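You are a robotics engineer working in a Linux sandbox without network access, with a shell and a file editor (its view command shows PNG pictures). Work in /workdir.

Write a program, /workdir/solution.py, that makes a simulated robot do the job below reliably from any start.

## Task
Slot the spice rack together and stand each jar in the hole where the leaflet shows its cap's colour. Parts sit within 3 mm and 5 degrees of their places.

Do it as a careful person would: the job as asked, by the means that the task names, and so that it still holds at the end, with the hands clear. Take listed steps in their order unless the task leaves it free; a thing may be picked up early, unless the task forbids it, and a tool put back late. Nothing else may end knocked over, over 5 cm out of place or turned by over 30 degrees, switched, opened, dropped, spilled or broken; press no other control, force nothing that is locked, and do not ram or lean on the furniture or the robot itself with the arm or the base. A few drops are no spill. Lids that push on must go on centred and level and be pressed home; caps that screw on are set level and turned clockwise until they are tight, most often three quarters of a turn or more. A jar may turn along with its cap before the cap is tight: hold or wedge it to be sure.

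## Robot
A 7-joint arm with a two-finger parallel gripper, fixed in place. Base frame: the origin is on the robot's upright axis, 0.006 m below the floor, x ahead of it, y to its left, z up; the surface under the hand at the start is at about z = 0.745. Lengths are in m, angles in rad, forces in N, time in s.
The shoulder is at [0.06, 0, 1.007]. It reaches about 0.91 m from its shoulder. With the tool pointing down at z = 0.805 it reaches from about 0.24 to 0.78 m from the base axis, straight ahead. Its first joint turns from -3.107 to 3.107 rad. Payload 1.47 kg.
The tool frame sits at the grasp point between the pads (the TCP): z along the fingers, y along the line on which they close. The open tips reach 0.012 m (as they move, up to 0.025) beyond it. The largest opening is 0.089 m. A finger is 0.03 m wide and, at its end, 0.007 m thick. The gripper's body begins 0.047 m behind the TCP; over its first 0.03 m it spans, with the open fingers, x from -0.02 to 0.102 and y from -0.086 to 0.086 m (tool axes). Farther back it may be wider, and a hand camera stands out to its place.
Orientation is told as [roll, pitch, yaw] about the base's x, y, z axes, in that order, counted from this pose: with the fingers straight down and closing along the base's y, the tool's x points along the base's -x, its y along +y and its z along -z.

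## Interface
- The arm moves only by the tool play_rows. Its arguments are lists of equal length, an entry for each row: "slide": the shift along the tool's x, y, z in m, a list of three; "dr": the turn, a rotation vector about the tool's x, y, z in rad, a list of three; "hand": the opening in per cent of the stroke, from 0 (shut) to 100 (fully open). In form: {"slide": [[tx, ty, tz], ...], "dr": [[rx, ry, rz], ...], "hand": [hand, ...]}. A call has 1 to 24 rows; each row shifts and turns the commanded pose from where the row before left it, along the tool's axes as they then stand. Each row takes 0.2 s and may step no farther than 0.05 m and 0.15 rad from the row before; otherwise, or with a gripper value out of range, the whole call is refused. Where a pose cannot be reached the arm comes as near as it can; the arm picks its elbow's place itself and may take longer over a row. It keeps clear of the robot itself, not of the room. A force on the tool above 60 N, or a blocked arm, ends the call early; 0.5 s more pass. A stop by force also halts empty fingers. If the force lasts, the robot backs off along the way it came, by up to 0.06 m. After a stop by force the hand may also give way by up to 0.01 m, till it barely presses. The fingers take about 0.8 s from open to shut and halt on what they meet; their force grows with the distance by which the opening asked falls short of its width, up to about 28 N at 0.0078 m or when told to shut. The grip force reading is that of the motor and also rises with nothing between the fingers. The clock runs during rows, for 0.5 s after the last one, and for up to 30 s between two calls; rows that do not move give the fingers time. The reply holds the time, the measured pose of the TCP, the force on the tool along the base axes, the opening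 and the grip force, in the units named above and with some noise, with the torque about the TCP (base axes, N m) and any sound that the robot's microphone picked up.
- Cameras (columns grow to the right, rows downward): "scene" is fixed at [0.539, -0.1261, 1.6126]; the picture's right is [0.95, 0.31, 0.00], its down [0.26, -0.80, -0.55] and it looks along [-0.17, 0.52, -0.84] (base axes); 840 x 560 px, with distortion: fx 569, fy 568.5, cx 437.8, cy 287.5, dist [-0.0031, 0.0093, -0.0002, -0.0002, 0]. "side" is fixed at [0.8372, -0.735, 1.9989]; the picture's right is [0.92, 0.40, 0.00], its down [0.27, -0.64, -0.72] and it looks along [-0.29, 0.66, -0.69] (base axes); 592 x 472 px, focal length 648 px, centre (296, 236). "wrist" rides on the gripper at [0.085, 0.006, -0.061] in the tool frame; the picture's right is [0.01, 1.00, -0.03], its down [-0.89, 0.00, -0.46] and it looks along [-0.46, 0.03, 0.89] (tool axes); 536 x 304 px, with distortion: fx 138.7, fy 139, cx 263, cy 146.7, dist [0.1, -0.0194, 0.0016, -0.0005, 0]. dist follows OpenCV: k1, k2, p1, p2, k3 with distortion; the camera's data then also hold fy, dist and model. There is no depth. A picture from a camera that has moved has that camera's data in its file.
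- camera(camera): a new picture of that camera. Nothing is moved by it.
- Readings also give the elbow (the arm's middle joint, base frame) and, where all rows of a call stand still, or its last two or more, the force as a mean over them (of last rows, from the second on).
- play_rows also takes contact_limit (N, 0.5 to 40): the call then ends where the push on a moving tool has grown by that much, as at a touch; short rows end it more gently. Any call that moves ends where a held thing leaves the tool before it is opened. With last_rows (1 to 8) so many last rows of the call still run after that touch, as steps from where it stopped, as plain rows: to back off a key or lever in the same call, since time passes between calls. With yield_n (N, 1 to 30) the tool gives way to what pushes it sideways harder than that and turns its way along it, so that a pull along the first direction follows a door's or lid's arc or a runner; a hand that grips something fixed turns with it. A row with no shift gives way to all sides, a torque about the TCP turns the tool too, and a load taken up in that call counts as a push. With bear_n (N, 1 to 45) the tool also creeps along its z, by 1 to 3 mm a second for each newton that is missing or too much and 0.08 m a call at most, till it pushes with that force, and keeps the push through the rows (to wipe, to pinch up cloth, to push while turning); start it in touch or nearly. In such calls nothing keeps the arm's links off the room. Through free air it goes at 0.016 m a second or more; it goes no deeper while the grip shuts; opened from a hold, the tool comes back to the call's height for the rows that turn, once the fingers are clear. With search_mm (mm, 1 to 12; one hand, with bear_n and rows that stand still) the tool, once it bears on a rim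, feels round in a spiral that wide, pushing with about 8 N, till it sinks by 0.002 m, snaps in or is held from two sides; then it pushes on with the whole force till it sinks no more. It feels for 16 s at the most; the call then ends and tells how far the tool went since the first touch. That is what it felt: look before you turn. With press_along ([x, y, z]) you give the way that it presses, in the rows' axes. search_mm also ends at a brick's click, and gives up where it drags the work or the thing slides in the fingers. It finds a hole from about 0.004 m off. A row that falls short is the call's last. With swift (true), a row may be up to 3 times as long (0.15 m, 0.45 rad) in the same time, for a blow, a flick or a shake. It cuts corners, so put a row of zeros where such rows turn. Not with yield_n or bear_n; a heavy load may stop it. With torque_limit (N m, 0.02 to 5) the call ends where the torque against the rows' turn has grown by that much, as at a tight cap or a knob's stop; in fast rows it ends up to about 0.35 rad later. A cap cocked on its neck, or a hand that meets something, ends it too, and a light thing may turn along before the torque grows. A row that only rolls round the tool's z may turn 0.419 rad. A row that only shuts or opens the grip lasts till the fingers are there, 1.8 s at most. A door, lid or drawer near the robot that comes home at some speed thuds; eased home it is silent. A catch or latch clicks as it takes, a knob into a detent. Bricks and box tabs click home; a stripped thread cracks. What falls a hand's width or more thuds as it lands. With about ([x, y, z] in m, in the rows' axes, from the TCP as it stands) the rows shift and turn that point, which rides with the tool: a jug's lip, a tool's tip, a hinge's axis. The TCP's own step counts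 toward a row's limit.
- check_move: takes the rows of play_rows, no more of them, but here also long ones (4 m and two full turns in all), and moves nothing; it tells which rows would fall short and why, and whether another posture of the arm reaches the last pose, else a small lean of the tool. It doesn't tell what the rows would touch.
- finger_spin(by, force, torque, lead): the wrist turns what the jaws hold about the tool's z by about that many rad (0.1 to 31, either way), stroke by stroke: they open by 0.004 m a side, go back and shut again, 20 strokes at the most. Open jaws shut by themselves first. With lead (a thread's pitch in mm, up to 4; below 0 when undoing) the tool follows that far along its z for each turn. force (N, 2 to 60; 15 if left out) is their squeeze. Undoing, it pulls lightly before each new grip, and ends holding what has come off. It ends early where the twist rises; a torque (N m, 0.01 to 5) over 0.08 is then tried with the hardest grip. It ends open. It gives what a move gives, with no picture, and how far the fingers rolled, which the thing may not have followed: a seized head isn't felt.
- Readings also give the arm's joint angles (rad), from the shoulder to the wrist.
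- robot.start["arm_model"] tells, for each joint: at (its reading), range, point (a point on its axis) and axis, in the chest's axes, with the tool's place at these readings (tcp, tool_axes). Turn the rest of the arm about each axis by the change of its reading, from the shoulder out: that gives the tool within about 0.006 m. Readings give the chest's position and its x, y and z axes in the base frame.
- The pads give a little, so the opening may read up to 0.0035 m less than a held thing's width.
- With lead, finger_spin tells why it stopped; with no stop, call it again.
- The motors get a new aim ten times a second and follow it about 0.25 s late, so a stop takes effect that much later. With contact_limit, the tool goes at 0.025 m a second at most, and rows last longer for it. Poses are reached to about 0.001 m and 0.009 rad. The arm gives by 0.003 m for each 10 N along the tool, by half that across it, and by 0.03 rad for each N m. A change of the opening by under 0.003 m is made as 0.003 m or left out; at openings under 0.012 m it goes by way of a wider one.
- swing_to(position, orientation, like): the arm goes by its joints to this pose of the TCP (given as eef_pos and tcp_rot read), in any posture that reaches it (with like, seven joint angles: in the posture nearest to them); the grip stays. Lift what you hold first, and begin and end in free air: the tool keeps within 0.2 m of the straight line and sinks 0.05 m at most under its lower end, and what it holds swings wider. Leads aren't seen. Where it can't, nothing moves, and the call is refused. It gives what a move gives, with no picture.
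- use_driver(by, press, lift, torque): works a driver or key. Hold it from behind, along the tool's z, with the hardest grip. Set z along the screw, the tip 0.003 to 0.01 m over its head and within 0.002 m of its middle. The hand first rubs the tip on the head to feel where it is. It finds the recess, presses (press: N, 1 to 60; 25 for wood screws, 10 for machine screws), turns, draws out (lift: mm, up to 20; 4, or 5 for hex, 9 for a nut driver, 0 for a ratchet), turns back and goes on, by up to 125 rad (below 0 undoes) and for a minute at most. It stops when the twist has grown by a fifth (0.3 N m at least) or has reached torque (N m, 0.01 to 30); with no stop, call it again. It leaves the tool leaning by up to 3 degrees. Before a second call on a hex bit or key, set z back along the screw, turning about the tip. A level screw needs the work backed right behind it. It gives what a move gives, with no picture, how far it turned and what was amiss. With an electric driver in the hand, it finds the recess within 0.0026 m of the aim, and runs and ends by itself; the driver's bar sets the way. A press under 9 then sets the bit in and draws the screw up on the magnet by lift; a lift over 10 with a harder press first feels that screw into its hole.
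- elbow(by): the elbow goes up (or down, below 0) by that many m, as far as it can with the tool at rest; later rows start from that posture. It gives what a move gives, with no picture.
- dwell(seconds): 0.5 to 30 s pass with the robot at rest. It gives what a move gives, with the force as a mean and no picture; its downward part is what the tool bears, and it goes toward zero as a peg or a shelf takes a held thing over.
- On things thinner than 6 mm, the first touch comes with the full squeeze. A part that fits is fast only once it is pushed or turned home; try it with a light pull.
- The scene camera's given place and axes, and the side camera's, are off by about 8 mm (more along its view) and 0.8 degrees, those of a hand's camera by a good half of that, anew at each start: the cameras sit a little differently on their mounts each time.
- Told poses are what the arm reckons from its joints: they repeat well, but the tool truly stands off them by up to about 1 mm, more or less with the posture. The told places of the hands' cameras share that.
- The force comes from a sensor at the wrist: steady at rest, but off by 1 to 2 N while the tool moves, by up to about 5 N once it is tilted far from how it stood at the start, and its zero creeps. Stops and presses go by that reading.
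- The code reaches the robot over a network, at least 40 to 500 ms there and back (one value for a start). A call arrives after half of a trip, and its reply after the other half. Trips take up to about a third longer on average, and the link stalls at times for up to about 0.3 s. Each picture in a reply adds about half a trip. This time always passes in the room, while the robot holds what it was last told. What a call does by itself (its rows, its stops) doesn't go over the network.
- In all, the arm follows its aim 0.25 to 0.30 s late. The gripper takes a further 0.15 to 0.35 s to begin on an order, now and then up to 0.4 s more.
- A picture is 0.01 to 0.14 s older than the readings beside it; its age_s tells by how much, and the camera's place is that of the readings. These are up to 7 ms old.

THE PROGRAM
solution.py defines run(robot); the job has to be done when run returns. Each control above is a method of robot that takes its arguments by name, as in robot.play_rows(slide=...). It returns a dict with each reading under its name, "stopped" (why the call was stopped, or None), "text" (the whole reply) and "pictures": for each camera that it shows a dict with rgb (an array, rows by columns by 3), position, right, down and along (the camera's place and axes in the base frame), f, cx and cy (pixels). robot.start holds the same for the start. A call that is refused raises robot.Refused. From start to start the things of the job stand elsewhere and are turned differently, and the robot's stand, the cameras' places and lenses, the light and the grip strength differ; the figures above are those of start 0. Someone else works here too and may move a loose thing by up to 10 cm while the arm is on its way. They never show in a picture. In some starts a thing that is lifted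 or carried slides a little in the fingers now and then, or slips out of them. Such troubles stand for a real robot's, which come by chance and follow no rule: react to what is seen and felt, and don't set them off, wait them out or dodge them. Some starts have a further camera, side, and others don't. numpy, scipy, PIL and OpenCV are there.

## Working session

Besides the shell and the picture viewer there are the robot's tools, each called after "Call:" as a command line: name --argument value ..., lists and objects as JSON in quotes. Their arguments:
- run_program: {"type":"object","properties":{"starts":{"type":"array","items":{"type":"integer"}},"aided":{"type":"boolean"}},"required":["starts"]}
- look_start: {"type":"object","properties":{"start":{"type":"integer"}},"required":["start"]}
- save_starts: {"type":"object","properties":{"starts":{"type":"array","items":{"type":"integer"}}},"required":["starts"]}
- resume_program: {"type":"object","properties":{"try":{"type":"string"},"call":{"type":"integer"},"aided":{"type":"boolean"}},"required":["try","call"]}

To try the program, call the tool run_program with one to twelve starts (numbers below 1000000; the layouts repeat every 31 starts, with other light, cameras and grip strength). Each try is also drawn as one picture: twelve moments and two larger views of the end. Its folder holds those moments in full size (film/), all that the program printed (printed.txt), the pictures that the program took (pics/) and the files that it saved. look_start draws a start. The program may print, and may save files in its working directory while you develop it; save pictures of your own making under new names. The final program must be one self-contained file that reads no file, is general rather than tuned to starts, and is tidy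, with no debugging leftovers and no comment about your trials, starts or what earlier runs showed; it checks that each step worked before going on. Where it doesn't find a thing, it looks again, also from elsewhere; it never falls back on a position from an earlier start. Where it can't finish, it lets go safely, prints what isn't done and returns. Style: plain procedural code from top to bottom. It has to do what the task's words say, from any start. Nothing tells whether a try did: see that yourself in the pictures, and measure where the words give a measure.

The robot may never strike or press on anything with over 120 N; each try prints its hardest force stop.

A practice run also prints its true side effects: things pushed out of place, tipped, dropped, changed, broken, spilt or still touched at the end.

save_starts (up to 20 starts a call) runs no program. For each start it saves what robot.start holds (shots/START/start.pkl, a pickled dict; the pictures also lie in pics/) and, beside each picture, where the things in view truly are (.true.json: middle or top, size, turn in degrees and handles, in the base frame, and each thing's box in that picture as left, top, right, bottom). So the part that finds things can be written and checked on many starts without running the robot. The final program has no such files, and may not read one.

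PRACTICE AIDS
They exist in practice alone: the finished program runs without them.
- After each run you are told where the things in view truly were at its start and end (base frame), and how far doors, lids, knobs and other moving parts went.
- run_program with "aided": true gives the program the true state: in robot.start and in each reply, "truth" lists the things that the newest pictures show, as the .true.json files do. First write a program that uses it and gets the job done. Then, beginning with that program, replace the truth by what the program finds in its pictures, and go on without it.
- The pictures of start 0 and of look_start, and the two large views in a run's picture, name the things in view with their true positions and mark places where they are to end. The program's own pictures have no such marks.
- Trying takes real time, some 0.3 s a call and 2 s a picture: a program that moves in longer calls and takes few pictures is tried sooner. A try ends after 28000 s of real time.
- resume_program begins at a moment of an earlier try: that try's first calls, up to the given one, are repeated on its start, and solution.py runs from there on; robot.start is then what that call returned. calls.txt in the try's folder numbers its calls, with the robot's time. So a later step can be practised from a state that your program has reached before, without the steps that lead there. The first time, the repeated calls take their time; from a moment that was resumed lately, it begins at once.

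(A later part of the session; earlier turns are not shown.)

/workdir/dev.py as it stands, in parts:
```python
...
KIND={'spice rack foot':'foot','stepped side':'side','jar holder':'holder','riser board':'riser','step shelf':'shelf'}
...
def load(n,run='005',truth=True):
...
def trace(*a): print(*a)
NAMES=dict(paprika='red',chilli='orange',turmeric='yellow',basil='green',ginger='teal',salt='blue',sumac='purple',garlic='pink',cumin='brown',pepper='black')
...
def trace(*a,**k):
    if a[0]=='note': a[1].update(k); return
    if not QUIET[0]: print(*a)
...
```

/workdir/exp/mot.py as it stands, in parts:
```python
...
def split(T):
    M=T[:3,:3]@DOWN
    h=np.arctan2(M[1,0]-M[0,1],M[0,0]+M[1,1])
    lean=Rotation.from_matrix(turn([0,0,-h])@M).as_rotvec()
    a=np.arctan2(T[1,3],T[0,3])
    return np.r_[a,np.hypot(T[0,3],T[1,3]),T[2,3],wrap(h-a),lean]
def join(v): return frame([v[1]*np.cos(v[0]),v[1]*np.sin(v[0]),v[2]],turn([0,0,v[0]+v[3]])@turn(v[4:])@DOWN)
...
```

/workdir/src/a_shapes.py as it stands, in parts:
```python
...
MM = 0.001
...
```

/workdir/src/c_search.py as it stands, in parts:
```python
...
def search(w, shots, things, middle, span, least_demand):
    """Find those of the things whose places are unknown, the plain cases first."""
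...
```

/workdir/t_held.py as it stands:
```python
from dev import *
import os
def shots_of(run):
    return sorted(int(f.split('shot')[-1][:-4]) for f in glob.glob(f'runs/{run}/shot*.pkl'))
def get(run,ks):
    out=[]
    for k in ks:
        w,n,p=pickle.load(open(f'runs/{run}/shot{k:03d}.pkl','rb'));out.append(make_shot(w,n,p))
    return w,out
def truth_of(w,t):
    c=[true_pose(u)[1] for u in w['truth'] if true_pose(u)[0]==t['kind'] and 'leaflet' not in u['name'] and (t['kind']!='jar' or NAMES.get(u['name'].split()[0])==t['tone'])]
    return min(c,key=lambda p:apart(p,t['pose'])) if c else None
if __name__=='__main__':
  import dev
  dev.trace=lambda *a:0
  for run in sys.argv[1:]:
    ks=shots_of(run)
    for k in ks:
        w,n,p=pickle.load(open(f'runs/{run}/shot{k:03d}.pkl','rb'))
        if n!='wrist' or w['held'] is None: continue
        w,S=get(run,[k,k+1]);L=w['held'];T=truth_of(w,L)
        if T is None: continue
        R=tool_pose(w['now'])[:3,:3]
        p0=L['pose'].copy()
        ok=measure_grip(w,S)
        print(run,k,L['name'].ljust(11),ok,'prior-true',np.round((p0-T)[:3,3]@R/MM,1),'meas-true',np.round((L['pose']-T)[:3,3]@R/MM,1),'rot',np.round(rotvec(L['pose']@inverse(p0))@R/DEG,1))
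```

Call:
run_program --starts '[19,20,21,31,42,44,45,46,64,65,68,69]' --aided true

```text
start 19: the program ran to its end; ended at 939 s after 415 calls; force stops 0; side effects: none; picture: runs/023_start19/film.png
truly, at the start (base frame, m): spice rack foot middle [0.557, 0.243, 0.742], turned -91.0 degrees; stepped side middle [0.413, 0.438, 0.796], turned 89.0 degrees; jar holder middle [0.493, 0.586, 0.752], turned -8.0 degrees; stepped side middle [0.568, 0.435, 0.796], turned 89.0 degrees; jar holder middle [0.468, 0.029, 0.752], turned -4.0 degrees; riser board middle [0.476, -0.045, 0.773], turned 4.0 degrees; step shelf middle [0.491, 0.505, 0.752], turned 172.0 degrees; garlic jar middle [0.428, 0.226, 0.784], turned -133.0 degrees; chilli jar middle [0.317, -0.057, 0.777], turned -163.0 degrees; cumin jar middle [0.362, 0.22, 0.784], turned -147.0 degrees; pepper jar middle [0.529, -0.09, 0.777], turned 72.0 degrees; ginger jar middle [0.341, 0.351, 0.784], turned 113.0 degrees; paprika jar middle [0.693, 0.128, 0.777], turned 40.0 degrees; basil jar middle [0.345, 0.131, 0.784], turned 111.0 degrees; turmeric jar middle [0.418, 0.16, 0.784], turned -24.0 degrees; sumac jar middle [0.788, -0.078, 0.777], turned 24.0 degrees
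truly, at the end (base frame, m): spice rack foot middle [0.56, 0.243, 0.742], turned -91.0 degrees; stepped side middle [0.558, 0.117, 0.794], turned -91.0 degrees; jar holder middle [0.523, 0.244, 0.784], turned -91.0 degrees; stepped side middle [0.563, 0.369, 0.794], turned -91.0 degrees; jar holder middle [0.598, 0.242, 0.837], turned 89.0 degrees; riser board middle [0.576, 0.243, 0.771], turned 89.0 degrees; step shelf middle [0.598, 0.242, 0.806], turned -91.0 degrees; garlic jar middle [0.601, 0.335, 0.853], turned -141.0 degrees; chilli jar middle [0.599, 0.288, 0.853], turned -69.0 degrees; cumin jar middle [0.598, 0.243, 0.853], turned -101.0 degrees; pepper jar middle [0.597, 0.196, 0.853], turned 162.0 degrees; ginger jar middle [0.596, 0.149, 0.853], turned 170.0 degrees; paprika jar middle [0.524, 0.337, 0.795], turned -148.0 degrees; basil jar middle [0.524, 0.292, 0.795], turned 152.0 degrees; turmeric jar middle [0.525, 0.244, 0.795], turned 13.0 degrees; sumac jar middle [0.522, 0.196, 0.795], turned 85.0 degrees
The rack is built and each jar stands in its hole.

start 20: the program ran to its end; ended at 1627 s after 608 calls; force stops 0; side effects: salt jar broken; spilled 45 ml or g; something was spilt; picture: runs/023_start20/film.png
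truly, at the start (base frame, m): spice rack foot middle [0.433, 0.479, 0.751], turned -50.0 degrees; stepped side middle [0.208, 0.537, 0.804], turned 129.0 degrees; jar holder middle [0.268, 0.355, 0.761], turned 133.0 degrees; stepped side middle [0.326, 0.631, 0.804], turned 129.0 degrees; jar holder middle [0.231, 0.636, 0.761], turned 38.0 degrees; riser board middle [0.316, 0.407, 0.781], turned 142.0 degrees; step shelf middle [0.174, 0.7, 0.761], turned 31.0 degrees; basil jar middle [0.437, 0.213, 0.793], turned -94.0 degrees; chilli jar middle [0.557, 0.241, 0.793], turned -99.0 degrees; cumin jar middle [0.503, 0.187, 0.793], turned -63.0 degrees; sumac jar middle [0.709, 0.33, 0.785], turned 122.0 degrees; ginger jar middle [0.628, 0.325, 0.793], turned -55.0 degrees; paprika jar middle [0.762, 0.396, 0.785], turned -43.0 degrees; garlic jar middle [0.522, 0.29, 0.793], turned 5.0 degrees; salt jar middle [0.45, 0.152, 0.793], turned 100.0 degrees; turmeric jar middle [0.609, 0.257, 0.793], turned 87.0 degrees
truly, at the end (base frame, m): spice rack foot middle [0.433, 0.48, 0.751], turned -49.0 degrees; stepped side middle [0.513, 0.387, 0.802], turned -49.0 degrees; jar holder middle [0.461, 0.505, 0.844], turned 130.0 degrees; stepped side middle [0.353, 0.574, 0.802], turned -49.0 degrees; jar holder middle [0.406, 0.458, 0.792], turned 131.0 degrees; riser board middle [0.446, 0.49, 0.779], turned 131.0 degrees; step shelf middle [0.461, 0.504, 0.814], turned -49.0 degrees; basil jar middle [0.402, 0.573, 0.859], turned -15.0 degrees; chilli jar middle [0.43, 0.54, 0.859], turned 48.0 degrees; cumin jar middle [0.46, 0.506, 0.859], turned 36.0 degrees; sumac jar middle [0.49, 0.47, 0.859], turned -132.0 degrees; ginger jar middle [0.52, 0.434,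 0.859], turned 37.0 degrees; paprika jar middle [0.346, 0.527, 0.803], turned -52.0 degrees; garlic jar middle [0.376, 0.492, 0.803], turned 76.0 degrees; salt jar middle [-24.894, 15.543, -59.989], turned -129.0 degrees; turmeric jar middle [0.435, 0.423, 0.803], turned -102.0 degrees
Setback: the holder has slipped out of the fingers.
Setback: the holder has slipped out of the fingers.
Setback: the blue jar has slipped out of the fingers.
Setback: the blue jar is not to be seen.
Setback: the blue jar is not to be seen.
Setback: the blue jar is not to be seen.
Setback: the blue jar is not to be seen.
Setback: the blue jar is not to be seen.
Setback: the blue jar is not to be seen.
Not done: blue jar.

start 21: the program ran to its end; ended at 885 s after 397 calls; force stops 0; side effects: none; picture: runs/023_start21/film.png
truly, at the start (base frame, m): spice rack foot middle [0.502, 0.388, 0.74], turned -55.0 degrees; stepped side middle [0.245, 0.443, 0.789], turned 118.0 degrees; jar holder middle [0.25, 0.593, 0.75], turned 30.0 degrees; stepped side middle [0.351, 0.516, 0.789], turned 116.0 degrees; jar holder middle [0.339, 0.236, 0.75], turned -56.0 degrees; riser board middle [0.38, 0.281, 0.768], turned 133.0 degrees; step shelf middle [0.28, 0.526, 0.75], turned 26.0 degrees; turmeric jar middle [0.618, 0.243, 0.779], turned 123.0 degrees; chilli jar middle [0.83, 0.375, 0.771], turned -106.0 degrees; cumin jar middle [0.59, 0.12, 0.779], turned -113.0 degrees; salt jar middle [0.556, 0.18, 0.779], turned 159.0 degrees; ginger jar middle [0.636, 0.162, 0.779], turned 20.0 degrees; paprika jar middle [0.69, 0.363, 0.771], turned -19.0 degrees; basil jar middle [0.49, 0.039, 0.779], turned -9.0 degrees; sumac jar middle [0.527, 0.097, 0.779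], turned 161.0 degrees; garlic jar middle [0.568, 0.075, 0.779], turned -176.0 degrees
truly, at the end (base frame, m): spice rack foot middle [0.503, 0.388, 0.74], turned -55.0 degrees; stepped side middle [0.568, 0.296, 0.787], turned -55.0 degrees; jar holder middle [0.476, 0.37, 0.777], turned 125.0 degrees; stepped side middle [0.439, 0.482, 0.787], turned -55.0 degrees; jar holder middle [0.532, 0.408, 0.825], turned 125.0 degrees; riser board middle [0.516, 0.397, 0.766], turned -55.0 degrees; step shelf middle [0.531, 0.408, 0.798], turned 125.0 degrees; turmeric jar middle [0.484, 0.478, 0.84], turned -147.0 degrees; chilli jar middle [0.508, 0.442, 0.84], turned -7.0 degrees; cumin jar middle [0.532, 0.408, 0.84], turned -39.0 degrees; salt jar middle [0.556, 0.374, 0.84], turned 88.0 degrees; ginger jar middle [0.58, 0.339, 0.84], turned -47.0 degrees; paprika jar middle [0.43, 0.439, 0.788], turned -4.0 degrees; basil jar middle [0.454, 0.405, 0.788], turned 80.0 degrees; sumac jar middle [0.477, 0.371, 0.788], turned -94.0 degrees; garlic jar middle [0.501, 0.336, 0.788], turned -86.0 degrees
The rack is built and each jar stands in its hole.

start 31: the program ran to its end; ended at 797 s after 384 calls; force stops 0; side effects: none; picture: runs/023_start31/film.png
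truly, at the start (base frame, m): spice rack foot middle [0.363, 0.431, 0.754], turned -33.0 degrees; stepped side middle [0.149, 0.483, 0.802], turned 140.0 degrees; jar holder middle [0.227, 0.288, 0.763], turned -58.0 degrees; stepped side middle [0.238, 0.589, 0.802], turned 140.0 degrees; jar holder middle [0.151, 0.575, 0.763], turned -137.0 degrees; riser board middle [0.277, 0.354, 0.781], turned 140.0 degrees; step shelf middle [0.09, 0.619, 0.763], turned -133.0 degrees; pepper jar middle [0.512, 0.482, 0.785], turned 39.0 degrees; chilli jar middle [0.467, 0.048, 0.785], turned -75.0 degrees; cumin jar middle [0.447, 0.135, 0.793], turned 73.0 degrees; turmeric jar middle [0.431, 0.24, 0.793], turned -87.0 degrees; ginger jar middle [0.476, 0.211, 0.793], turned 127.0 degrees; paprika jar middle [0.668, 0.288, 0.785], turned -24.0 degrees; garlic jar middle [0.505, 0.327, 0.793], turned -47.0 degrees; salt jar middle [0.396, 0.199, 0.793], turned -2.0 degrees; basil jar middle [0.341, 0.112, 0.785], turned 62.0 degrees
truly, at the end (base frame, m): spice rack foot middle [0.365, 0.433, 0.754], turned -34.0 degrees; stepped side middle [0.271, 0.495, 0.8], turned -34.0 degrees; jar holder middle [0.384, 0.461, 0.839], turned 146.0 degrees; stepped side middle [0.459, 0.371, 0.8], turned -34.0 degrees; jar holder middle [0.347, 0.406, 0.791], turned 146.0 degrees; riser board middle [0.373, 0.445, 0.779], turned -34.0 degrees; step shelf middle [0.384, 0.461, 0.811], turned 146.0 degrees; pepper jar middle [0.314, 0.508, 0.853], turned 134.0 degrees; chilli jar middle [0.35, 0.484, 0.853], turned -118.0 degrees; cumin jar middle [0.385, 0.461, 0.853], turned 19.0 degrees; turmeric jar middle [0.42, 0.437, 0.853], turned -126.0 degrees; ginger jar middle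 [0.455, 0.415, 0.853], turned 68.0 degrees; paprika jar middle [0.278, 0.453, 0.801], turned 42.0 degrees; garlic jar middle [0.312, 0.43, 0.801], turned 36.0 degrees; salt jar middle [0.348, 0.406, 0.801], turned 89.0 degrees; basil jar middle [0.382, 0.384, 0.801], turned 161.0 degrees
The rack is built and each jar stands in its hole.

start 42: the program ran to its end; ended at 1827 s after 670 calls; force stops 0; side effects: pepper jar broken; spilled 21 ml or g; something was spilt; picture: runs/023_start42/film.png
truly, at the start (base frame, m): spice rack foot middle [0.348, 0.422, 0.744], turned -43.0 degrees; stepped side middle [0.116, 0.43, 0.797], turned 137.0 degrees; jar holder middle [0.242, 0.248, 0.754], turned 148.0 degrees; stepped side middle [0.218, 0.54, 0.797], turned 137.0 degrees; jar holder middle [0.122, 0.527, 0.754], turned 43.0 degrees; riser board middle [0.286, 0.304, 0.774], turned 143.0 degrees; step shelf middle [0.065, 0.581, 0.754], turned -141.0 degrees; basil jar middle [0.519, 0.31, 0.785], turned 18.0 degrees; chilli jar middle [0.481, 0.051, 0.778], turned 139.0 degrees; cumin jar middle [0.398, 0.55, 0.778], turned 31.0 degrees; salt jar middle [0.409, 0.109, 0.785], turned -139.0 degrees; ginger jar middle [0.46, 0.151, 0.785], turned 175.0 degrees; paprika jar middle [0.623, 0.236, 0.778], turned 89.0 degrees; turmeric jar middle [0.446, 0.223, 0.785], turned 52.0 degrees; sumac jar middle [0.559, 0.481, 0.778], turned -174.0 degrees; garlic jar middle [0.51, 0.21, 0.785], turned 81.0 degrees
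truly, at the end (base frame, m): spice rack foot middle [0.351, 0.424, 0.744], turned -43.0 degrees; stepped side middle [0.44, 0.341, 0.795], turned -43.0 degrees; jar holder middle [0.375, 0.451, 0.836], turned -43.0 degrees; stepped side middle [0.262, 0.507, 0.795], turned -43.0 degrees; jar holder middle [0.327, 0.398, 0.784], turned 137.0 degrees; riser board middle [0.361, 0.435, 0.772], turned -43.0 degrees; step shelf middle [0.375, 0.45, 0.806], turned 137.0 degrees; basil jar middle [0.309, 0.513, 0.852], turned 92.0 degrees; chilli jar middle [0.343, 0.483, 0.852], turned -101.0 degrees; cumin jar middle [0.375, 0.45, 0.852], turned 56.0 degrees; salt jar middle [0.408, 0.42, 0.852], turned 174.0 degrees; ginger jar middle [0.442, 0.389, 0.852], turned 114.0 degrees; paprika jar middle [0.262, 0.459, 0.796], turned 142.0 degrees; turmeric jar middle [0.295, 0.429, 0.796], turned 127.0 degrees; sumac jar middle [0.327, 0.398, 0.796], turned 135.0 degrees; garlic jar middle [0.359, 0.368, 0.796], turned -125.0 degrees
Setback: the brown jar has slipped out of the fingers.
Setback: the brown jar has slipped out of the fingers.
Setback: the red jar has slipped out of the fingers.
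Setback: the black jar has slipped out of the fingers.
Setback: the black jar is not to be seen.
Setback: the black jar is not to be seen.
Setback: the black jar is not to be seen.
Setback: the black jar is not to be seen.
Setback: the black jar is not to be seen.
Setback: the black jar is not to be seen.
Not done: black jar.

start 44: the program ran to its end; ended at 774 s after 398 calls; force stops 0; side effects: none; picture: runs/023_start44/film.png
truly, at the start (base frame, m): spice rack foot middle [0.455, 0.429, 0.758], turned -47.0 degrees; stepped side middle [0.218, 0.463, 0.811], turned 137.0 degrees; jar holder middle [0.286, 0.273, 0.768], turned -43.0 degrees; stepped side middle [0.321, 0.572, 0.811], turned 137.0 degrees; jar holder middle [0.227, 0.56, 0.768], turned -131.0 degrees; riser board middle [0.338, 0.322, 0.788], turned 131.0 degrees; step shelf middle [0.168, 0.617, 0.768], turned 52.0 degrees; pepper jar middle [0.819, 0.387, 0.792], turned -126.0 degrees; chilli jar middle [0.392, 0.116, 0.792], turned 133.0 degrees; cumin jar middle [0.526, 0.232, 0.8], turned -8.0 degrees; turmeric jar middle [0.435, 0.162, 0.8], turned -157.0 degrees; ginger jar middle [0.502, 0.083, 0.8], turned 155.0 degrees; paprika jar middle [0.593, 0.197, 0.8], turned -82.0 degrees; garlic jar middle [0.53, 0.163, 0.8], turned -77.0 degrees; salt jar middle [0.642, 0.248, 0.8], turned 143.0 degrees; basil jar middle [0.594, 0.463, 0.792], turned -32.0 degrees
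truly, at the end (base frame, m): spice rack foot middle [0.457, 0.431, 0.758], turned -47.0 degrees; stepped side middle [0.54, 0.34, 0.809], turned -47.0 degrees; jar holder middle [0.484, 0.455, 0.851], turned 133.0 degrees; stepped side middle [0.374, 0.521, 0.809], turned -47.0 degrees; jar holder middle [0.431, 0.406, 0.798], turned -48.0 degrees; riser board middle [0.469, 0.441, 0.786], turned 133.0 degrees; step shelf middle [0.484, 0.455, 0.821], turned 132.0 degrees; pepper jar middle [0.423, 0.522, 0.866], turned -107.0 degrees; chilli jar middle [0.454, 0.487, 0.866], turned -125.0 degrees; cumin jar middle [0.485, 0.455, 0.866], turned 86.0 degrees; turmeric jar middle [0.515, 0.421, 0.866], turned 138.0 degrees; ginger jar middle [0.547, 0.388, 0.866], turned 100.0 degrees; paprika jar middle [0.37, 0.473, 0.81], turned 86.0 degrees; garlic jar middle [0.4, 0.44, 0.81], turned 72.0 degrees; salt jar middle [0.432, 0.406, 0.81], turned -170.0 degrees; basil jar middle [0.462, 0.372, 0.81], turned -43.0 degrees
The rack is built and each jar stands in its hole.

start 45: the program ran to its end; ended at 758 s after 382 calls; force stops 0; side effects: none; picture: runs/023_start45/film.png
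truly, at the start (base frame, m): spice rack foot middle [0.32, 0.459, 0.748], turned -46.0 degrees; stepped side middle [0.095, 0.49, 0.799], turned 141.0 degrees; jar holder middle [0.03, 0.635, 0.758], turned 44.0 degrees; stepped side middle [0.188, 0.603, 0.799], turned 141.0 degrees; jar holder middle [0.098, 0.587, 0.758], turned -130.0 degrees; riser board middle [0.235, 0.356, 0.777], turned 145.0 degrees; step shelf middle [0.196, 0.306, 0.758], turned 135.0 degrees; basil jar middle [0.397, 0.186, 0.789], turned 79.0 degrees; chilli jar middle [0.501, 0.249, 0.789], turned -150.0 degrees; cumin jar middle [0.436, 0.114, 0.781], turned 32.0 degrees; sumac jar middle [0.4, 0.25, 0.789], turned 142.0 degrees; ginger jar middle [0.423, 0.302, 0.789], turned 43.0 degrees; paprika jar middle [0.365, 0.59, 0.781], turned -167.0 degrees; garlic jar middle [0.47, 0.347, 0.789], turned -115.0 degrees; salt jar middle [0.443, 0.201, 0.789], turned 8.0 degrees; turmeric jar middle [0.309, 0.162, 0.789], turned 133.0 degrees
truly, at the end (base frame, m): spice rack foot middle [0.321, 0.463, 0.748], turned -46.0 degrees; stepped side middle [0.404, 0.377, 0.797], turned -46.0 degrees; jar holder middle [0.297, 0.439, 0.787], turned -46.0 degrees; stepped side middle [0.24, 0.548, 0.797], turned -46.0 degrees; jar holder middle [0.346, 0.487, 0.837], turned -46.0 degrees; riser board middle [0.333, 0.473, 0.775], turned 134.0 degrees; step shelf middle [0.347, 0.488, 0.808], turned 134.0 degrees; basil jar middle [0.286, 0.551, 0.852], turned 157.0 degrees; chilli jar middle [0.316, 0.52, 0.852], turned -42.0 degrees; cumin jar middle [0.346, 0.487, 0.852], turned 146.0 degrees; sumac jar middle [0.376, 0.456, 0.852], turned -166.0 degrees; ginger jar middle [0.407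, 0.424, 0.852], turned 144.0 degrees; paprika jar middle [0.235, 0.502, 0.798], turned -8.0 degrees; garlic jar middle [0.266, 0.472, 0.798], turned -154.0 degrees; salt jar middle [0.296, 0.44, 0.798], turned -28.0 degrees; turmeric jar middle [0.327, 0.408, 0.798], turned -137.0 degrees
The rack is built and each jar stands in its hole.

start 46: the program ran to its end; ended at 837 s after 411 calls; force stops 0; side effects: none; picture: runs/023_start46/film.png
truly, at the start (base frame, m): spice rack foot middle [0.497, 0.167, 0.749], turned -86.0 degrees; stepped side middle [0.317, 0.336, 0.806], turned 94.0 degrees; jar holder middle [0.282, 0.146, 0.76], turned 105.0 degrees; stepped side middle [0.478, 0.346, 0.806], turned 94.0 degrees; jar holder middle [0.396, 0.406, 0.76], turned -176.0 degrees; riser board middle [0.371, 0.134, 0.782], turned 99.0 degrees; step shelf middle [0.389, 0.491, 0.76], turned 6.0 degrees; sumac jar middle [0.639, 0.124, 0.786], turned 57.0 degrees; chilli jar middle [0.594, -0.093, 0.793], turned -75.0 degrees; cumin jar middle [0.755, -0.083, 0.786], turned 55.0 degrees; garlic jar middle [0.462, -0.048, 0.793], turned -2.0 degrees; ginger jar middle [0.408, -0.103, 0.793], turned -106.0 degrees; paprika jar middle [0.382, -0.029, 0.793], turned -109.0 degrees; salt jar middle [0.461, -0.103, 0.793], turned 14.0 degrees; pepper jar middle [0.521, -0.158, 0.786], turned 92.0 degrees; basil jar middle [0.319, -0.192, 0.786], turned -59.0 degrees
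truly, at the end (base frame, m): spice rack foot middle [0.499, 0.167, 0.749], turned -86.0 degrees; stepped side middle [0.509, 0.036, 0.804], turned -86.0 degrees; jar holder middle [0.538, 0.17, 0.848], turned 94.0 degrees; stepped side middle [0.489, 0.298, 0.804], turned -86.0 degrees; jar holder middle [0.46, 0.164, 0.792], turned -86.0 degrees; riser board middle [0.516, 0.169, 0.779], turned 94.0 degrees; step shelf middle [0.538, 0.171, 0.816], turned 94.0 degrees; sumac jar middle [0.531, 0.268, 0.865], turned 69.0 degrees; chilli jar middle [0.534, 0.219, 0.865], turned 25.0 degrees; cumin jar middle [0.538, 0.169, 0.865], turned 133.0 degrees; garlic jar middle [0.542, 0.121, 0.865], turned 154.0 degrees; ginger jar middle [0.545, 0.074, 0.865], turned -5.0 degrees; paprika jar middle [0.453, 0.263, 0.805], turned 37.0 degrees; salt jar middle [0.457, 0.212, 0.805], turned 90.0 degrees; pepper jar middle [0.461, 0.164, 0.805], turned 173.0 degrees; basil jar middle [0.464, 0.115, 0.805], turned 7.0 degrees
The rack is built and each jar stands in its hole.

start 64: the program ran to its end; ended at 849 s after 411 calls; force stops 0; side effects: none; picture: runs/023_start64/film.png
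truly, at the start (base frame, m): spice rack foot middle [0.533, 0.229, 0.74], turned -91.0 degrees; stepped side middle [0.374, 0.419, 0.793], turned 90.0 degrees; jar holder middle [0.437, -0.034, 0.75], turned -2.0 degrees; stepped side middle [0.525, 0.418, 0.793], turned 90.0 degrees; jar holder middle [0.454, 0.484, 0.75], turned 1.0 degrees; riser board middle [0.452, 0.014, 0.77], turned 176.0 degrees; step shelf middle [0.45, 0.566, 0.75], turned -179.0 degrees; basil jar middle [0.343, 0.197, 0.782], turned 106.0 degrees; chilli jar middle [0.301, 0.325, 0.782], turned -152.0 degrees; cumin jar middle [0.771, -0.063, 0.774], turned 82.0 degrees; sumac jar middle [0.472, -0.115, 0.774], turned 44.0 degrees; ginger jar middle [0.381, 0.303, 0.782], turned 25.0 degrees; paprika jar middle [0.651, -0.024, 0.774], turned 29.0 degrees; garlic jar middle [0.328, 0.274, 0.782], turned -99.0 degrees; salt jar middle [0.381, 0.115, 0.782], turned -125.0 degrees; turmeric jar middle [0.402, 0.202, 0.782], turned 21.0 degrees
truly, at the end (base frame, m): spice rack foot middle [0.535, 0.231, 0.74], turned -91.0 degrees; stepped side middle [0.534, 0.108, 0.791], turned -91.0 degrees; jar holder middle [0.572, 0.23, 0.833], turned 89.0 degrees; stepped side middle [0.537, 0.354, 0.791], turned -91.0 degrees; jar holder middle [0.499, 0.231, 0.781], turned 89.0 degrees; riser board middle [0.551, 0.231, 0.768], turned -91.0 degrees; step shelf middle [0.572, 0.231, 0.803], turned -91.0 degrees; basil jar middle [0.572, 0.321, 0.848], turned 135.0 degrees; chilli jar middle [0.573, 0.276, 0.849], turned -153.0 degrees; cumin jar middle [0.572, 0.231, 0.848], turned 180.0 degrees; sumac jar middle [0.572, 0.184, 0.849], turned 137.0 degrees; ginger jar middle [0.572,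 0.139, 0.848], turned 78.0 degrees; paprika jar middle [0.5, 0.323, 0.792], turned 168.0 degrees; garlic jar middle [0.499, 0.276, 0.792], turned -65.0 degrees; salt jar middle [0.499, 0.231, 0.792], turned -87.0 degrees; turmeric jar middle [0.499, 0.187, 0.792], turned 51.0 degrees
The rack is built and each jar stands in its hole.

start 65: the program ran to its end; ended at 873 s after 438 calls; force stops 0; side effects: none; picture: runs/023_start65/film.png
truly, at the start (base frame, m): spice rack foot middle [0.444, 0.514, 0.745], turned -52.0 degrees; stepped side middle [0.178, 0.548, 0.801], turned 133.0 degrees; jar holder middle [0.136, 0.712, 0.755], turned 40.0 degrees; stepped side middle [0.295, 0.657, 0.801], turned 133.0 degrees; jar holder middle [0.275, 0.383, 0.755], turned -49.0 degrees; riser board middle [0.329, 0.436, 0.777], turned 136.0 degrees; step shelf middle [0.193, 0.649, 0.755], turned -138.0 degrees; basil jar middle [0.359, 0.187, 0.781], turned 136.0 degrees; chilli jar middle [0.455, 0.147, 0.788], turned 57.0 degrees; cumin jar middle [0.645, 0.284, 0.788], turned 40.0 degrees; sumac jar middle [0.424, 0.251, 0.788], turned 167.0 degrees; ginger jar middle [0.508, 0.194, 0.788], turned 121.0 degrees; paprika jar middle [0.617, 0.517, 0.781], turned -173.0 degrees; garlic jar middle [0.553, 0.239, 0.788], turned -163.0 degrees; salt jar middle [0.61, 0.337, 0.788], turned -119.0 degrees; turmeric jar middle [0.508, 0.277, 0.788], turned -165.0 degrees
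truly, at the end (base frame, m): spice rack foot middle [0.448, 0.518, 0.745], turned -52.0 degrees; stepped side middle [0.367, 0.62, 0.799], turned -52.0 degrees; jar holder middle [0.418, 0.494, 0.787], turned -52.0 degrees; stepped side middle [0.529, 0.416, 0.799], turned -52.0 degrees; jar holder middle [0.478, 0.541, 0.843], turned -52.0 degrees; riser board middle [0.461, 0.528, 0.774], turned 128.0 degrees; step shelf middle [0.478, 0.542, 0.811], turned 128.0 degrees; basil jar middle [0.417, 0.616, 0.86], turned -179.0 degrees; chilli jar middle [0.448, 0.579, 0.86], turned 171.0 degrees; cumin jar middle [0.478, 0.541, 0.86], turned 175.0 degrees; sumac jar middle [0.508, 0.503, 0.86], turned -103.0 degrees; ginger jar middle [0.537, 0.466, 0.86], turned -140.0 degrees; paprika jar middle [0.358, 0.569, 0.8], turned 157.0 degrees; garlic jar middle [0.388, 0.532, 0.8], turned -39.0 degrees; salt jar middle [0.418, 0.494, 0.8], turned -50.0 degrees; turmeric jar middle [0.448, 0.456, 0.8], turned -93.0 degrees
Setback: the pink jar has slipped out of the fingers.
The rack is built and each jar stands in its hole.

start 68: the program ran to its end; ended at 902 s after 435 calls; force stops 0; side effects: none; picture: runs/023_start68/film.png
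truly, at the start (base frame, m): spice rack foot middle [0.371, 0.527, 0.752], turned -49.0 degrees; stepped side middle [0.138, 0.53, 0.801], turned 134.0 degrees; jar holder middle [0.513, 0.301, 0.761], turned -133.0 degrees; stepped side middle [0.238, 0.628, 0.801], turned 134.0 degrees; jar holder middle [0.15, 0.62, 0.761], turned 44.0 degrees; riser board middle [0.463, 0.347, 0.779], turned -132.0 degrees; step shelf middle [0.095, 0.678, 0.761], turned 43.0 degrees; basil jar middle [0.328, 0.225, 0.761], turned -44.0 degrees; chilli jar middle [0.407, 0.159, 0.783], turned -98.0 degrees; cumin jar middle [0.579, 0.499, 0.783], turned 90.0 degrees; sumac jar middle [0.223, 0.388, 0.79], turned 71.0 degrees; ginger jar middle [0.282, 0.428, 0.79], turned -17.0 degrees; paprika jar middle [0.689, 0.41, 0.783], turned -88.0 degrees; garlic jar middle [0.173, 0.436, 0.79], turned -149.0 degrees; salt jar middle [0.246, 0.474, 0.79], turned -19.0 degrees; turmeric jar middle [0.362, 0.318, 0.79], turned -13.0 degrees
truly, at the end (base frame, m): spice rack foot middle [0.37, 0.529, 0.752], turned -49.0 degrees; stepped side middle [0.445, 0.443, 0.799], turned -49.0 degrees; jar holder middle [0.396, 0.552, 0.837], turned -49.0 degrees; stepped side middle [0.296, 0.615, 0.799], turned -49.0 degrees; jar holder middle [0.346, 0.507, 0.789], turned 131.0 degrees; riser board middle [0.381, 0.539, 0.777], turned -49.0 degrees; step shelf middle [0.396, 0.551, 0.809], turned 131.0 degrees; basil jar middle [0.34, 0.615, 0.852], turned 58.0 degrees; chilli jar middle [0.368, 0.584, 0.852], turned 7.0 degrees; cumin jar middle [0.397, 0.552, 0.852], turned -178.0 degrees; sumac jar middle [0.423, 0.52, 0.852], turned 136.0 degrees; ginger jar middle [0.451, 0.488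, 0.852], turned 26.0 degrees; paprika jar middle [0.29, 0.571, 0.8], turned -62.0 degrees; garlic jar middle [0.317, 0.54, 0.8], turned -113.0 degrees; salt jar middle [0.346, 0.508, 0.8], turned 21.0 degrees; turmeric jar middle [0.374, 0.475, 0.8], turned -77.0 degrees
The rack is built and each jar stands in its hole.

start 69: the program ran to its end; ended at 818 s after 391 calls; force stops 0; side effects: none; picture: runs/023_start69/film.png
truly, at the start (base frame, m): spice rack foot middle [0.262, 0.476, 0.752], turned -33.0 degrees; stepped side middle [-0.011, 0.481, 0.802], turned 138.0 degrees; jar holder middle [-0.055, 0.623, 0.761], turned -131.0 degrees; stepped side middle [0.101, 0.591, 0.802], turned 141.0 degrees; jar holder middle [0.005, 0.572, 0.761], turned -134.0 degrees; riser board middle [0.203, 0.365, 0.78], turned 137.0 degrees; step shelf middle [0.16, 0.32, 0.761], turned -45.0 degrees; sumac jar middle [0.482, 0.401, 0.792], turned -114.0 degrees; chilli jar middle [0.274, 0.139, 0.784], turned -169.0 degrees; cumin jar middle [0.369, 0.576, 0.784], turned -162.0 degrees; garlic jar middle [0.345, 0.244, 0.792], turned -147.0 degrees; ginger jar middle [0.371, 0.3, 0.792], turned 155.0 degrees; paprika jar middle [0.593, 0.496, 0.784], turned -31.0 degrees; salt jar middle [0.422, 0.362, 0.792], turned 113.0 degrees; pepper jar middle [0.439, 0.256, 0.792], turned -71.0 degrees; basil jar middle [0.333, 0.113, 0.784], turned -50.0 degrees
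truly, at the end (base frame, m): spice rack foot middle [0.263, 0.479, 0.752], turned -33.0 degrees; stepped side middle [0.361, 0.415, 0.8], turned -33.0 degrees; jar holder middle [0.244, 0.451, 0.79], turned -33.0 degrees; stepped side middle [0.165, 0.543, 0.8], turned -33.0 degrees; jar holder middle [0.281, 0.508, 0.84], turned -33.0 degrees; riser board middle [0.271, 0.492, 0.778], turned 147.0 degrees; step shelf middle [0.282, 0.508, 0.811], turned -33.0 degrees; sumac jar middle [0.208, 0.555, 0.855], turned -28.0 degrees; chilli jar middle [0.244, 0.533, 0.855], turned -42.0 degrees; cumin jar middle [0.282, 0.509, 0.855], turned -70.0 degrees; garlic jar middle [0.317, 0.484, 0.855], turned 149.0 degrees; ginger jar middle [0.355, 0.461, 0.855], turned 82.0 degrees; paprika jar middle [0.171, 0.498, 0.801], turned -6.0 degrees; salt jar middle [0.208, 0.476, 0.801], turned -172.0 degrees; pepper jar middle [0.244, 0.451, 0.801], turned -105.0 degrees; basil jar middle [0.28, 0.428, 0.801], turned 50.0 degrees
The rack is built and each jar stands in its hole.
```

```bash
cd /workdir && python3 summ.py 023 0 | cut -c1-150; for s in 20 42 65; do echo == $s; grep -B4 "slipped" runs/023_start$s/trace.txt | grep -v "refit\|^--" | cut -c1-165; done; head -3 runs/023_start20/calls.txt
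```

```text
023_start19 scale 1.04 worst 2.5 pink jar of 15 tilt 0 pecks [0, 2, 0, 6, 6, 0, 0, 0, 0, 0, 0, 0, 0, 0, 0, 0] ['[415] END real 1299 cpu 132']
023_start20 scale 1.01 worst 67552.6 blue jar of 15 tilt 79 pecks [0, 0, 0, 0, 0, 6, 0, 0, 0, 0, 0, 0, 0, 0, 0, 0, 0] ['[608] END real 1993 cpu 442']
023_start21 scale 0.93 worst 3.3 yellow jar of 15 tilt 0 pecks [0, 0, 0, 0, 6, 0, 0, 0, 0, 0, 0, 0, 0, 1, 0, 0] ['[397] END real 1321 cpu 170']
023_start31 scale 0.92 worst 3.0 teal jar of 15 tilt 0 pecks [0, 0, 1, 0, 0, 0, 0, 0, 0, 0, 0, 0, 1, 0, 0, 0] ['[384] END real 1208 cpu 151']
023_start42 scale 1.00 worst 2.3 orange jar of 15 tilt 0 pecks [0, 1, 0, 1, 9, 1, 0, 0, 0, 0, 0, 0, 0, 0, 0, 0, 0] ['[670] END real 2325 cpu 585']
023_start44 scale 1.01 worst 2.3 orange jar of 15 tilt 0 pecks [1, 1, 2, 0, 1, 0, 0, 0, 0, 0, 0, 0, 0, 0, 0, 0] ['[398] END real 1094 cpu 111']
023_start45 scale 0.97 worst 1.7 pink jar of 15 tilt 0 pecks [0, 0, 0, 0, 1, 0, 0, 0, 0, 0, 0, 0, 0, 0, 0, 0] ['[382] END real 1111 cpu 112']
023_start46 scale 1.08 worst 2.1 red jar of 15 tilt 0 pecks [0, 4, 1, 1, 2, 0, 0, 0, 0, 0, 0, 0, 0, 0, 0, 0] ['[411] END real 1287 cpu 152']
023_start64 scale 1.01 worst 2.7 teal jar of 15 tilt 0 pecks [0, 0, 12, 0, 0, 1, 0, 0, 0, 0, 0, 0, 0, 0, 0, 0] ['[411] END real 1218 cpu 116']
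023_start65 scale 1.07 worst 2.2 green jar of 15 tilt 0 pecks [0, 10, 0, 0, 0, 0, 0, 0, 0, 0, 0, 0, 0, 0, 0, 0] ['[438] END real 1260 cpu 114']
023_start68 scale 0.93 worst 2.2 brown jar of 15 tilt 0 pecks [0, 2, 5, 0, 12, 1, 0, 0, 0, 0, 0, 0, 0, 0, 0, 0] ['[435] END real 1336 cpu 173']
023_start69 scale 0.96 worst 2.3 orange jar of 15 tilt 0 pecks [0, 0, 1, 0, 0, 0, 0, 0, 0, 0, 0, 0, 1, 0, 2, 0] ['[391] END real 1236 cpu 185']
== 20
[140] plan holder direct rank 0 gap 10.1 there 1.6 slack 0.02 take [ 1.28  0.68  0.78 -0.63  0.    0.  ] leave [ 0.97  0.58  0.81  1.31 -0.    0.  ]
[147] gripped 0.0543 0.0543 [0.1, -0.5, -0.2] [0.08, 0.0, 0.01]
[148] STOPPED stopped in row 4: the held thing left the tool; the commanded pose is now the measured one
[148] SETBACK the holder has slipped out of the fingers
[183] plan holder direct rank 0 gap 8.0 there 11.6 slack 0.02 take [1.1  0.42 0.78 1.23 0.   0.  ] leave [ 0.94  0.65  0.86  1.34 -0.    0.  ]
[190] gripped 0.0543 0.0543 [0.4, -0.6, 0.0] [0.05, 0.02, 0.0]
[192] STOPPED stopped in row 5: the held thing left the tool; the commanded pose is now the measured one
[192] SETBACK the holder has slipped out of the fingers
[372] plan blue jar direct rank 2 gap 12.0 there 2.8 slack 0.02 take [ 0.37  0.42  0.85 -0.04 -0.   -0.  ] leave [ 0.92  0.57  0.86 -1.26 -0.   -0.  ]
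[379] gripped 0.0372 0.0366 [0.6, -0.9, -0.3] [0.13, 0.08, 0.02]
[381] STOPPED stopped in row 4: the held thing left the tool; the commanded pose is now the measured one
[381] SETBACK the blue jar has slipped out of the fingers
== 42
[247] plan brown jar direct rank 0 gap 11.9 there 11.6 slack 0.02 take [ 1.02  0.64  0.81  0.49 -0.   -0.  ] leave [0.96 0.55 0.88 1.26 0.   0.  ]
[254] gripped 0.0372 0.0363 [0.0, 0.1, 0.1] [-0.04, 0.01, 0.02]
[255] STOPPED stopped in row 5: the held thing left the tool; the commanded pose is now the measured one
[255] SETBACK the brown jar has slipped out of the fingers
[267] plan brown jar STOP rank 14 gap 9.1 there 11.8 slack 0.02 take [ 1.01  0.69  0.77 -0.15  0.   -0.42] leave [ 1.45  0.53  0.78  0.87  0.   -0.44]
[275] gripped 0.038 0.0363 [0.0, 0.1, 0.2] [-0.04, -0.03, 0.0]
[277] STOPPED stopped in row 4: the held thing left the tool; the commanded pose is now the measured one
[277] SETBACK the brown jar has slipped out of the fingers
[362] plan red jar direct rank 0 gap 12.0 there 6.5 slack 0.02 take [ 0.39  0.61  0.81  0.   -0.   -0.  ] leave [ 1.16  0.5   0.83  2.11  0.   -0.  ]
[369] gripped 0.038 0.0363 [-0.1, 0.0, 0.3] [-0.03, -0.02, 0.0]
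[370] STOPPED stopped in row 5: the held thing left the tool; the commanded pose is now the measured one
[370] SETBACK the red jar has slipped out of the fingers
[459] plan black jar direct rank 3 gap 12.0 there 6.2 slack 0.02 take [ 0.51  0.79  0.82 -0.11  0.   -0.35] leave [ 0.78  0.47  0.84  1.44  0.   -0.35]
[467] gripped 0.0372 0.0363 [0.5, 0.0, 0.5] [-0.04, 0.07, 0.01]
[468] STOPPED stopped in row 5: the held thing left the tool; the commanded pose is now the measured one
[468] SETBACK the black jar has slipped out of the fingers
== 65
[331] plan pink jar direct rank 2 gap 11.9 there 3.4 slack 0.02 take [ 0.45  0.55  0.84 -0.65  0.   -0.  ] leave [1.02 0.62 0.86 0.7  0.   0.  ]
[338] gripped 0.0396 0.0388 [0.3, 0.3, 0.2] [-0.02, 0.04, 0.0]
[339] STOPPED stopped in row 5: the held thing left the tool; the commanded pose is now the measured one
[339] SETBACK the pink jar has slipped out of the fingers
1 5.5 s play_rows
2 6.8 s play_rows
3 7.1 s camera
```

```bash
cd /workdir && cat > t_slips.py <<'EOF'
from t_held import *
import re
for d in sorted(glob.glob('runs/*/trace.txt')):
    R=d.split('/')[1];plan=''
    if R<(sys.argv[1:] or ['0'])[0]: continue
    for l in open(d):
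        if '] plan' in l: plan=l
        if 'gripped' in l: g=int(l[1:l.index(']')])
        m=re.search(r'\[(\d+)\] (?:SETBACK.* the (.*) has slipped|INJECT drop (\w+ jar) (\S+))',l)
        if not m: continue
        k=int(m[1]);name=m[2] or m[3];ks=shots_of(R)
        def tr(js):
            for j in js:
                T=pickle.load(open(f'runs/{R}/shot{j:03d}.pkl','rb'))[0]['truth'] or []
                c=[u for u in T if (KIND.get(u['name']) or NAMES.get(u['name'].split()[0],'')+' jar')==name]
                if c: return c
        a=tr([j for j in ks if j<g][::-1][:4]);b=tr([j for j in ks if j>k][:5]);c=tr([j for j in ks if j>k][4:7])
        s=' '.join('moved %3.0f tilt %d->%d'%(np.linalg.norm(np.subtract(x['centre'],y['centre']))/MM,x['tilt'],y['tilt']) for x,y in zip(a or [],b or []))
        print(R,'nat' if m[2] else 'inj '+m[4],name.ljust(10),'call+%d'%(k-g),re.search(r'rank \d+',plan)[0],s,'| later %.0f'%(np.linalg.norm(np.subtract(b[0]['centre'],c[0]['centre']))/MM) if b and c else '')
EOF
python3 t_slips.py
```

```text
013_start7 nat purple jar call+2 rank 0 moved   1 tilt 0->0 | later 0
013_start7 nat brown jar  call+2 rank 0 moved  71 tilt 0->90 | later 0
014_start15 nat riser      call+1 rank 1 moved   2 tilt 0->0 | later 0
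014_start15 nat purple jar call+1 rank 0 moved  75 tilt 0->90 | later 0
017_start32 inj 0.08 pink jar   call+1 rank 0 moved  28 tilt 0->0 | later 0
017_start32 inj 0.063 teal jar   call+1 rank 0 moved  17 tilt 0->0 | later 0
017_start32 inj 0.062 blue jar   call+1 rank 2 moved 845 tilt 0->90 | later 0
017_start32 inj 0.083 black jar  call+1 rank 3  
017_start32 inj 0.084 purple jar call+1 rank 6 moved  61 tilt 0->90 | later 0
019_start33 nat holder     call+2 rank 0 moved   0 tilt 0->0 moved   4 tilt 0->0 | later 0
019_start33 inj 0.055 green jar  call+1 rank 0 moved   0 tilt 0->0 | later 0
019_start33 inj 0.067 brown jar  call+1 rank 3 moved  33 tilt 0->90 | later 0
019_start33 inj 0.057 black jar  call+1 rank 3  
019_start33 nat black jar  call+2 rank 12  
023_start20 nat holder     call+1 rank 0 moved   0 tilt 0->0 moved   0 tilt 0->0 | later 0
023_start20 nat holder     call+2 rank 0 moved  16 tilt 0->6 moved   0 tilt 0->0 | later 0
023_start20 nat blue jar   call+2 rank 2 moved 67628 tilt 0->79 | later 0
023_start42 nat brown jar  call+1 rank 0 moved  56 tilt 0->90 | later 0
023_start42 nat brown jar  call+2 rank 14 moved   6 tilt 90->90 | later 0
023_start42 nat red jar    call+1 rank 0 moved   6 tilt 0->0 | later 0
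023_start42 nat black jar  call+1 rank 3  
023_start65 nat pink jar   call+1 rank 2 moved   2 tilt 0->0 | later 0
```

```bash
cd /workdir && cat > t_pecks.py <<'EOF'
import glob,re,sys,numpy as np
np.set_printoptions(precision=1,suppress=True)
for st in map(int,sys.argv[2:]):
  print('step',st)
  for d in sorted(glob.glob('runs/%s*/trace.txt'%sys.argv[1])):
    s=open(d).read().split('STEP %d '%st)[1].split('STEP')[0];L=s.split('\n')
    P=[(l.split()[2]=='True',np.array(eval(re.search(r'\[\[.*\]\]',l)[0]))) for l in L if 'peck' in l]
    i0=[i for i,l in enumerate(L) if 'peck' in l][0]
    f=lambda l:np.array(re.findall(r'\[([^\]]*)\]',l)[2].split(),float)[:2]
    fa=[f(l) for l in L[:i0] if 'refit foot' in l][-1];fb=[f(l) for l in L[i0:] if 'refit foot' in l][0]
    ok=[p for o,p in P if o][0]
    print(d[14:16],''.join('.T'[o] for o,p in P).ljust(16),'first',P[0][1][0],'in',ok[0],'foot@goal',fa,'after',fb)
EOF
python3 t_pecks.py '02[23]' 5; awk '/STEP 3/,/STEP 4/' runs/023_start64/trace.txt | grep  "peck\|refit [rf]\|down" | cut -c1-70;  awk '/STEP 2/,/STEP 3/' runs/023_start65/trace.txt | grep  "peck\|refit [sf]\|down\|plan" | cut -c1-75 | head -22
```

```text
step 5
16 .TT              first [ 0.2  0.1 13.5] in [-0.1 -0.2 10.2] foot@goal [0. 0.] after [0.1 0.3]
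17 .........TT      first [ 0.3 -0.9 15.8] in [ 0.2 -0.3 11.6] foot@goal [1.2 0.9] after [-1.6 -0.1]
18 TT               first [ 1.  -0.1  8.6] in [ 1.  -0.1  8.6] foot@goal [-0.2  0.3] after [-0.   0.5]
19 ....T..T         first [-0.2  0.2 15.9] in [-0.1 -0.8 10.8] foot@goal [-0.2  1.4] after [ 0.2 -0.1]
20 TT               first [-0.6 -0.5 10.6] in [-0.6 -0.5 10.6] foot@goal [-0.6  0.4] after [ 0.3 -0.3]
21 ..T....T         first [-0.1  0.8 14.3] in [ 0.5 -0.4  9. ] foot@goal [-0.3  0.9] after [0.  0.1]
31 TT               first [ 0.2 -0.1  7.9] in [ 0.2 -0.1  7.9] foot@goal [-0.4 -0.2] after [0.5 0.9]
42 T.........T      first [ 0.3 -0.3 10.9] in [ 0.3 -0.3 10.9] foot@goal [0.5 0.8] after [-0.4 -0.3]
44 .TT              first [-1.1  0.7 15.1] in [-1.4  0.7 11.5] foot@goal [0.8 0.8] after [-0.4  0. ]
45 .TT              first [ 0.7 -0.5 13.5] in [ 0.4 -0.2  9.6] foot@goal [-0.1  1. ] after [0.3 0.5]
46 ..TT             first [ 0.2  0.  16.4] in [ 0.7  0.2 10.6] foot@goal [0.2 0.7] after [0.2 0.3]
64 TT               first [ 0.  -0.  10.5] in [ 0.  -0.  10.5] foot@goal [-0.   0.6] after [-0.1  0.1]
65 TT               first [ 0.6 -0.7 11.4] in [ 0.6 -0.7 11.4] foot@goal [0.2 1.2] after [-0.1  0.6]
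68 ............TT   first [-0.8  1.4 14. ] in [-0.4 -0.5  9.1] foot@goal [0.1 1.5] after [ 0.  -0.1]
69 TT               first [0.  0.7 9.2] in [0.  0.7 9.2] foot@goal [0.2 1. ] after [-0.3  0.5]
[86] refit riser 2.11 [256] [ 0.8  0.  -0.2] [-0.  -0.1  0. ]
[93] refit riser 2.05 [169] [ 1.2  0.6 -0. ] [ 0.   0.  -0.1]
[97] refit riser 2.05 [120] [-0.  -1.2  0. ] [-0.  0. -0.]
[97] refit foot 1.69 [549, 131, 48] [-0.   0.2 -0. ] [-0.  0. -0.]
[99] peck False [[2.5, -1.2, 11.5], [2.4, 0.1, 18.8]] [-0.3, -0.1, -1.
[101] peck False [[2.4, -0.9, 9.6], [2.2, 0.3, 19.5]] [-0.3, -0.1, -0.
[103] peck False [[3.3, -0.4, 7.1], [3.1, 0.8, 17.0]] [-1.0, -0.1, -0.
[105] peck False [[2.5, -1.7, 11.1], [2.3, -0.5, 20.1]] [-0.5, 0.5, -0
[107] peck False [[2.6, 0.4, 10.0], [2.4, 1.8, 19.2]] [-0.5, 0.0, -0.9
[109] peck False [[1.9, -2.5, 11.1], [1.8, -0.8, 19.9]] [-0.5, 0.2, -0
[111] peck False [[2.6, 1.2, 10.4], [2.4, 2.4, 19.6]] [-0.4, -0.2, -0.
[113] peck False [[2.8, -2.8, 11.0], [2.6, -1.2, 20.0]] [-0.3, -0.1, -
[115] peck False [[2.1, 0.7, 9.6], [1.9, 2.8, 18.8]] [-0.8, 0.0, -1.0]
[118] refit riser 2.05 [171] [-0.   0.1 -0. ] [0.  0.  0.8]
[121] refit riser 2.06 [124] [0.  0.6 0. ] [-0.  0. -0.]
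[121] refit foot 1.68 [545, 135, 52] [ 0.1  0.3 -0. ] [-0.   0.   0.1]
[123] peck False [[2.2, -0.3, 11.2], [2.0, 0.6, 20.1]] [-0.2, -0.1, -1
[125] peck False [[2.9, -0.7, 7.0], [2.7, -0.2, 15.5]] [0.6, 0.1, -0.4
[127] peck True [[2.4, -0.7, 6.4], [2.2, 0.3, 15.3]] [-1.6, 0.1, -1.2]
[129] peck False [[-1.7, 1.0, 7.6], [-1.7, 1.5, 9.4]] [-0.6, -0.4, -0.
[131] peck True [[-0.9, 0.0, 5.1], [-0.9, 0.5, 7.4]] [-0.4, 0.2, -0.9]
[132] down [0.2 0.6 1.1] [-0.5, 0.1, -0.7] [-0.02, -0.09, 0.04]
[139] refit foot 1.9 [616, 294, 240] [-1.3  0.7 -0. ] [-0.   0.   0.4]
[139] refit riser 2.19 [373] [ 0.2 -2.2  0.3] [-0.3  0.2  0.7]
[59] plan side direct rank 0 gap 10.5 there 12.0 slack 0.02 take [ 1.25  0.
[64] refit side 2.53 [234] [ 0.2 -0.  -0. ] [0.  0.2 0. ]
[72] refit side 0.64 [106] [ 3.3  2.6 -0. ] [0.  0.  0.9]
[72] refit side 1.79 [119] [  3.8 -23.2  -0. ] [0. 0. 0.]
[72] refit side 1.82 [119] [  3.8 -23.5  -0.1] [0. 0. 0.]
[72] refit side 1.83 [119] [  3.9 -23.6  -0.1] [0.  0.  0.1]
[75] refit side 1.46 [132] [ 0.  -3.9  0. ] [0. 0. 0.]
[75] refit foot 1.55 [794, 80] [-0.1 -0.3 -0. ] [-0. -0. -0.]
[77] peck False [[0.3, -2.8, 10.3], [0.2, -2.5, 19.4]] [-0.2, 0.1, 0.2] [0.
[79] peck False [[0.4, -2.8, 10.3], [0.2, -2.4, 19.6]] [-0.1, 0.1, 0.3] [0.
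[81] peck False [[1.1, -2.5, 10.4], [0.9, -2.2, 19.7]] [-0.1, 0.2, 0.2] [0.
[83] peck False [[-0.4, -2.5, 10.3], [-0.7, -2.1, 19.6]] [-0.1, 0.2, 0.1] [
[85] peck False [[1.6, -1.9, 10.3], [1.4, -1.6, 19.4]] [-0.1, 0.0, 0.4] [0.
[87] peck False [[-1.3, -2.2, 10.4], [-1.4, -1.9, 19.5]] [-0.1, 0.0, 0.4] [
[89] peck False [[1.6, -2.3, 10.2], [1.4, -1.9, 19.5]] [-0.3, 0.0, 0.5] [0.
[91] peck False [[-1.5, -2.3, 10.2], [-1.8, -1.9, 19.3]] [-0.1, -0.1, 0.3] 
[93] peck False [[2.4, -2.4, 10.1], [2.3, -2.1, 19.4]] [-0.1, 0.2, 0.2] [0.
[95] refit side 1.72 [123] [ 2.5 -0.3 -0. ] [0.  0.  3.3]
[98] refit side 2.03 [131] [-0.  -0.4  0. ] [0. 0. 0.]
[98] refit foot 1.57 [801, 93] [ 0.2  0.1 -0. ] [-0.  -0.   0.1]
[100] peck False [[0.8, -2.4, 12.4], [0.3, -2.1, 21.1]] [0.1, 0.2, -0.5] [0
[102] peck True [[-0.3, -3.1, 7.7], [-0.8, -2.7, 16.7]] [0.2, -0.2, -0.3] [
```

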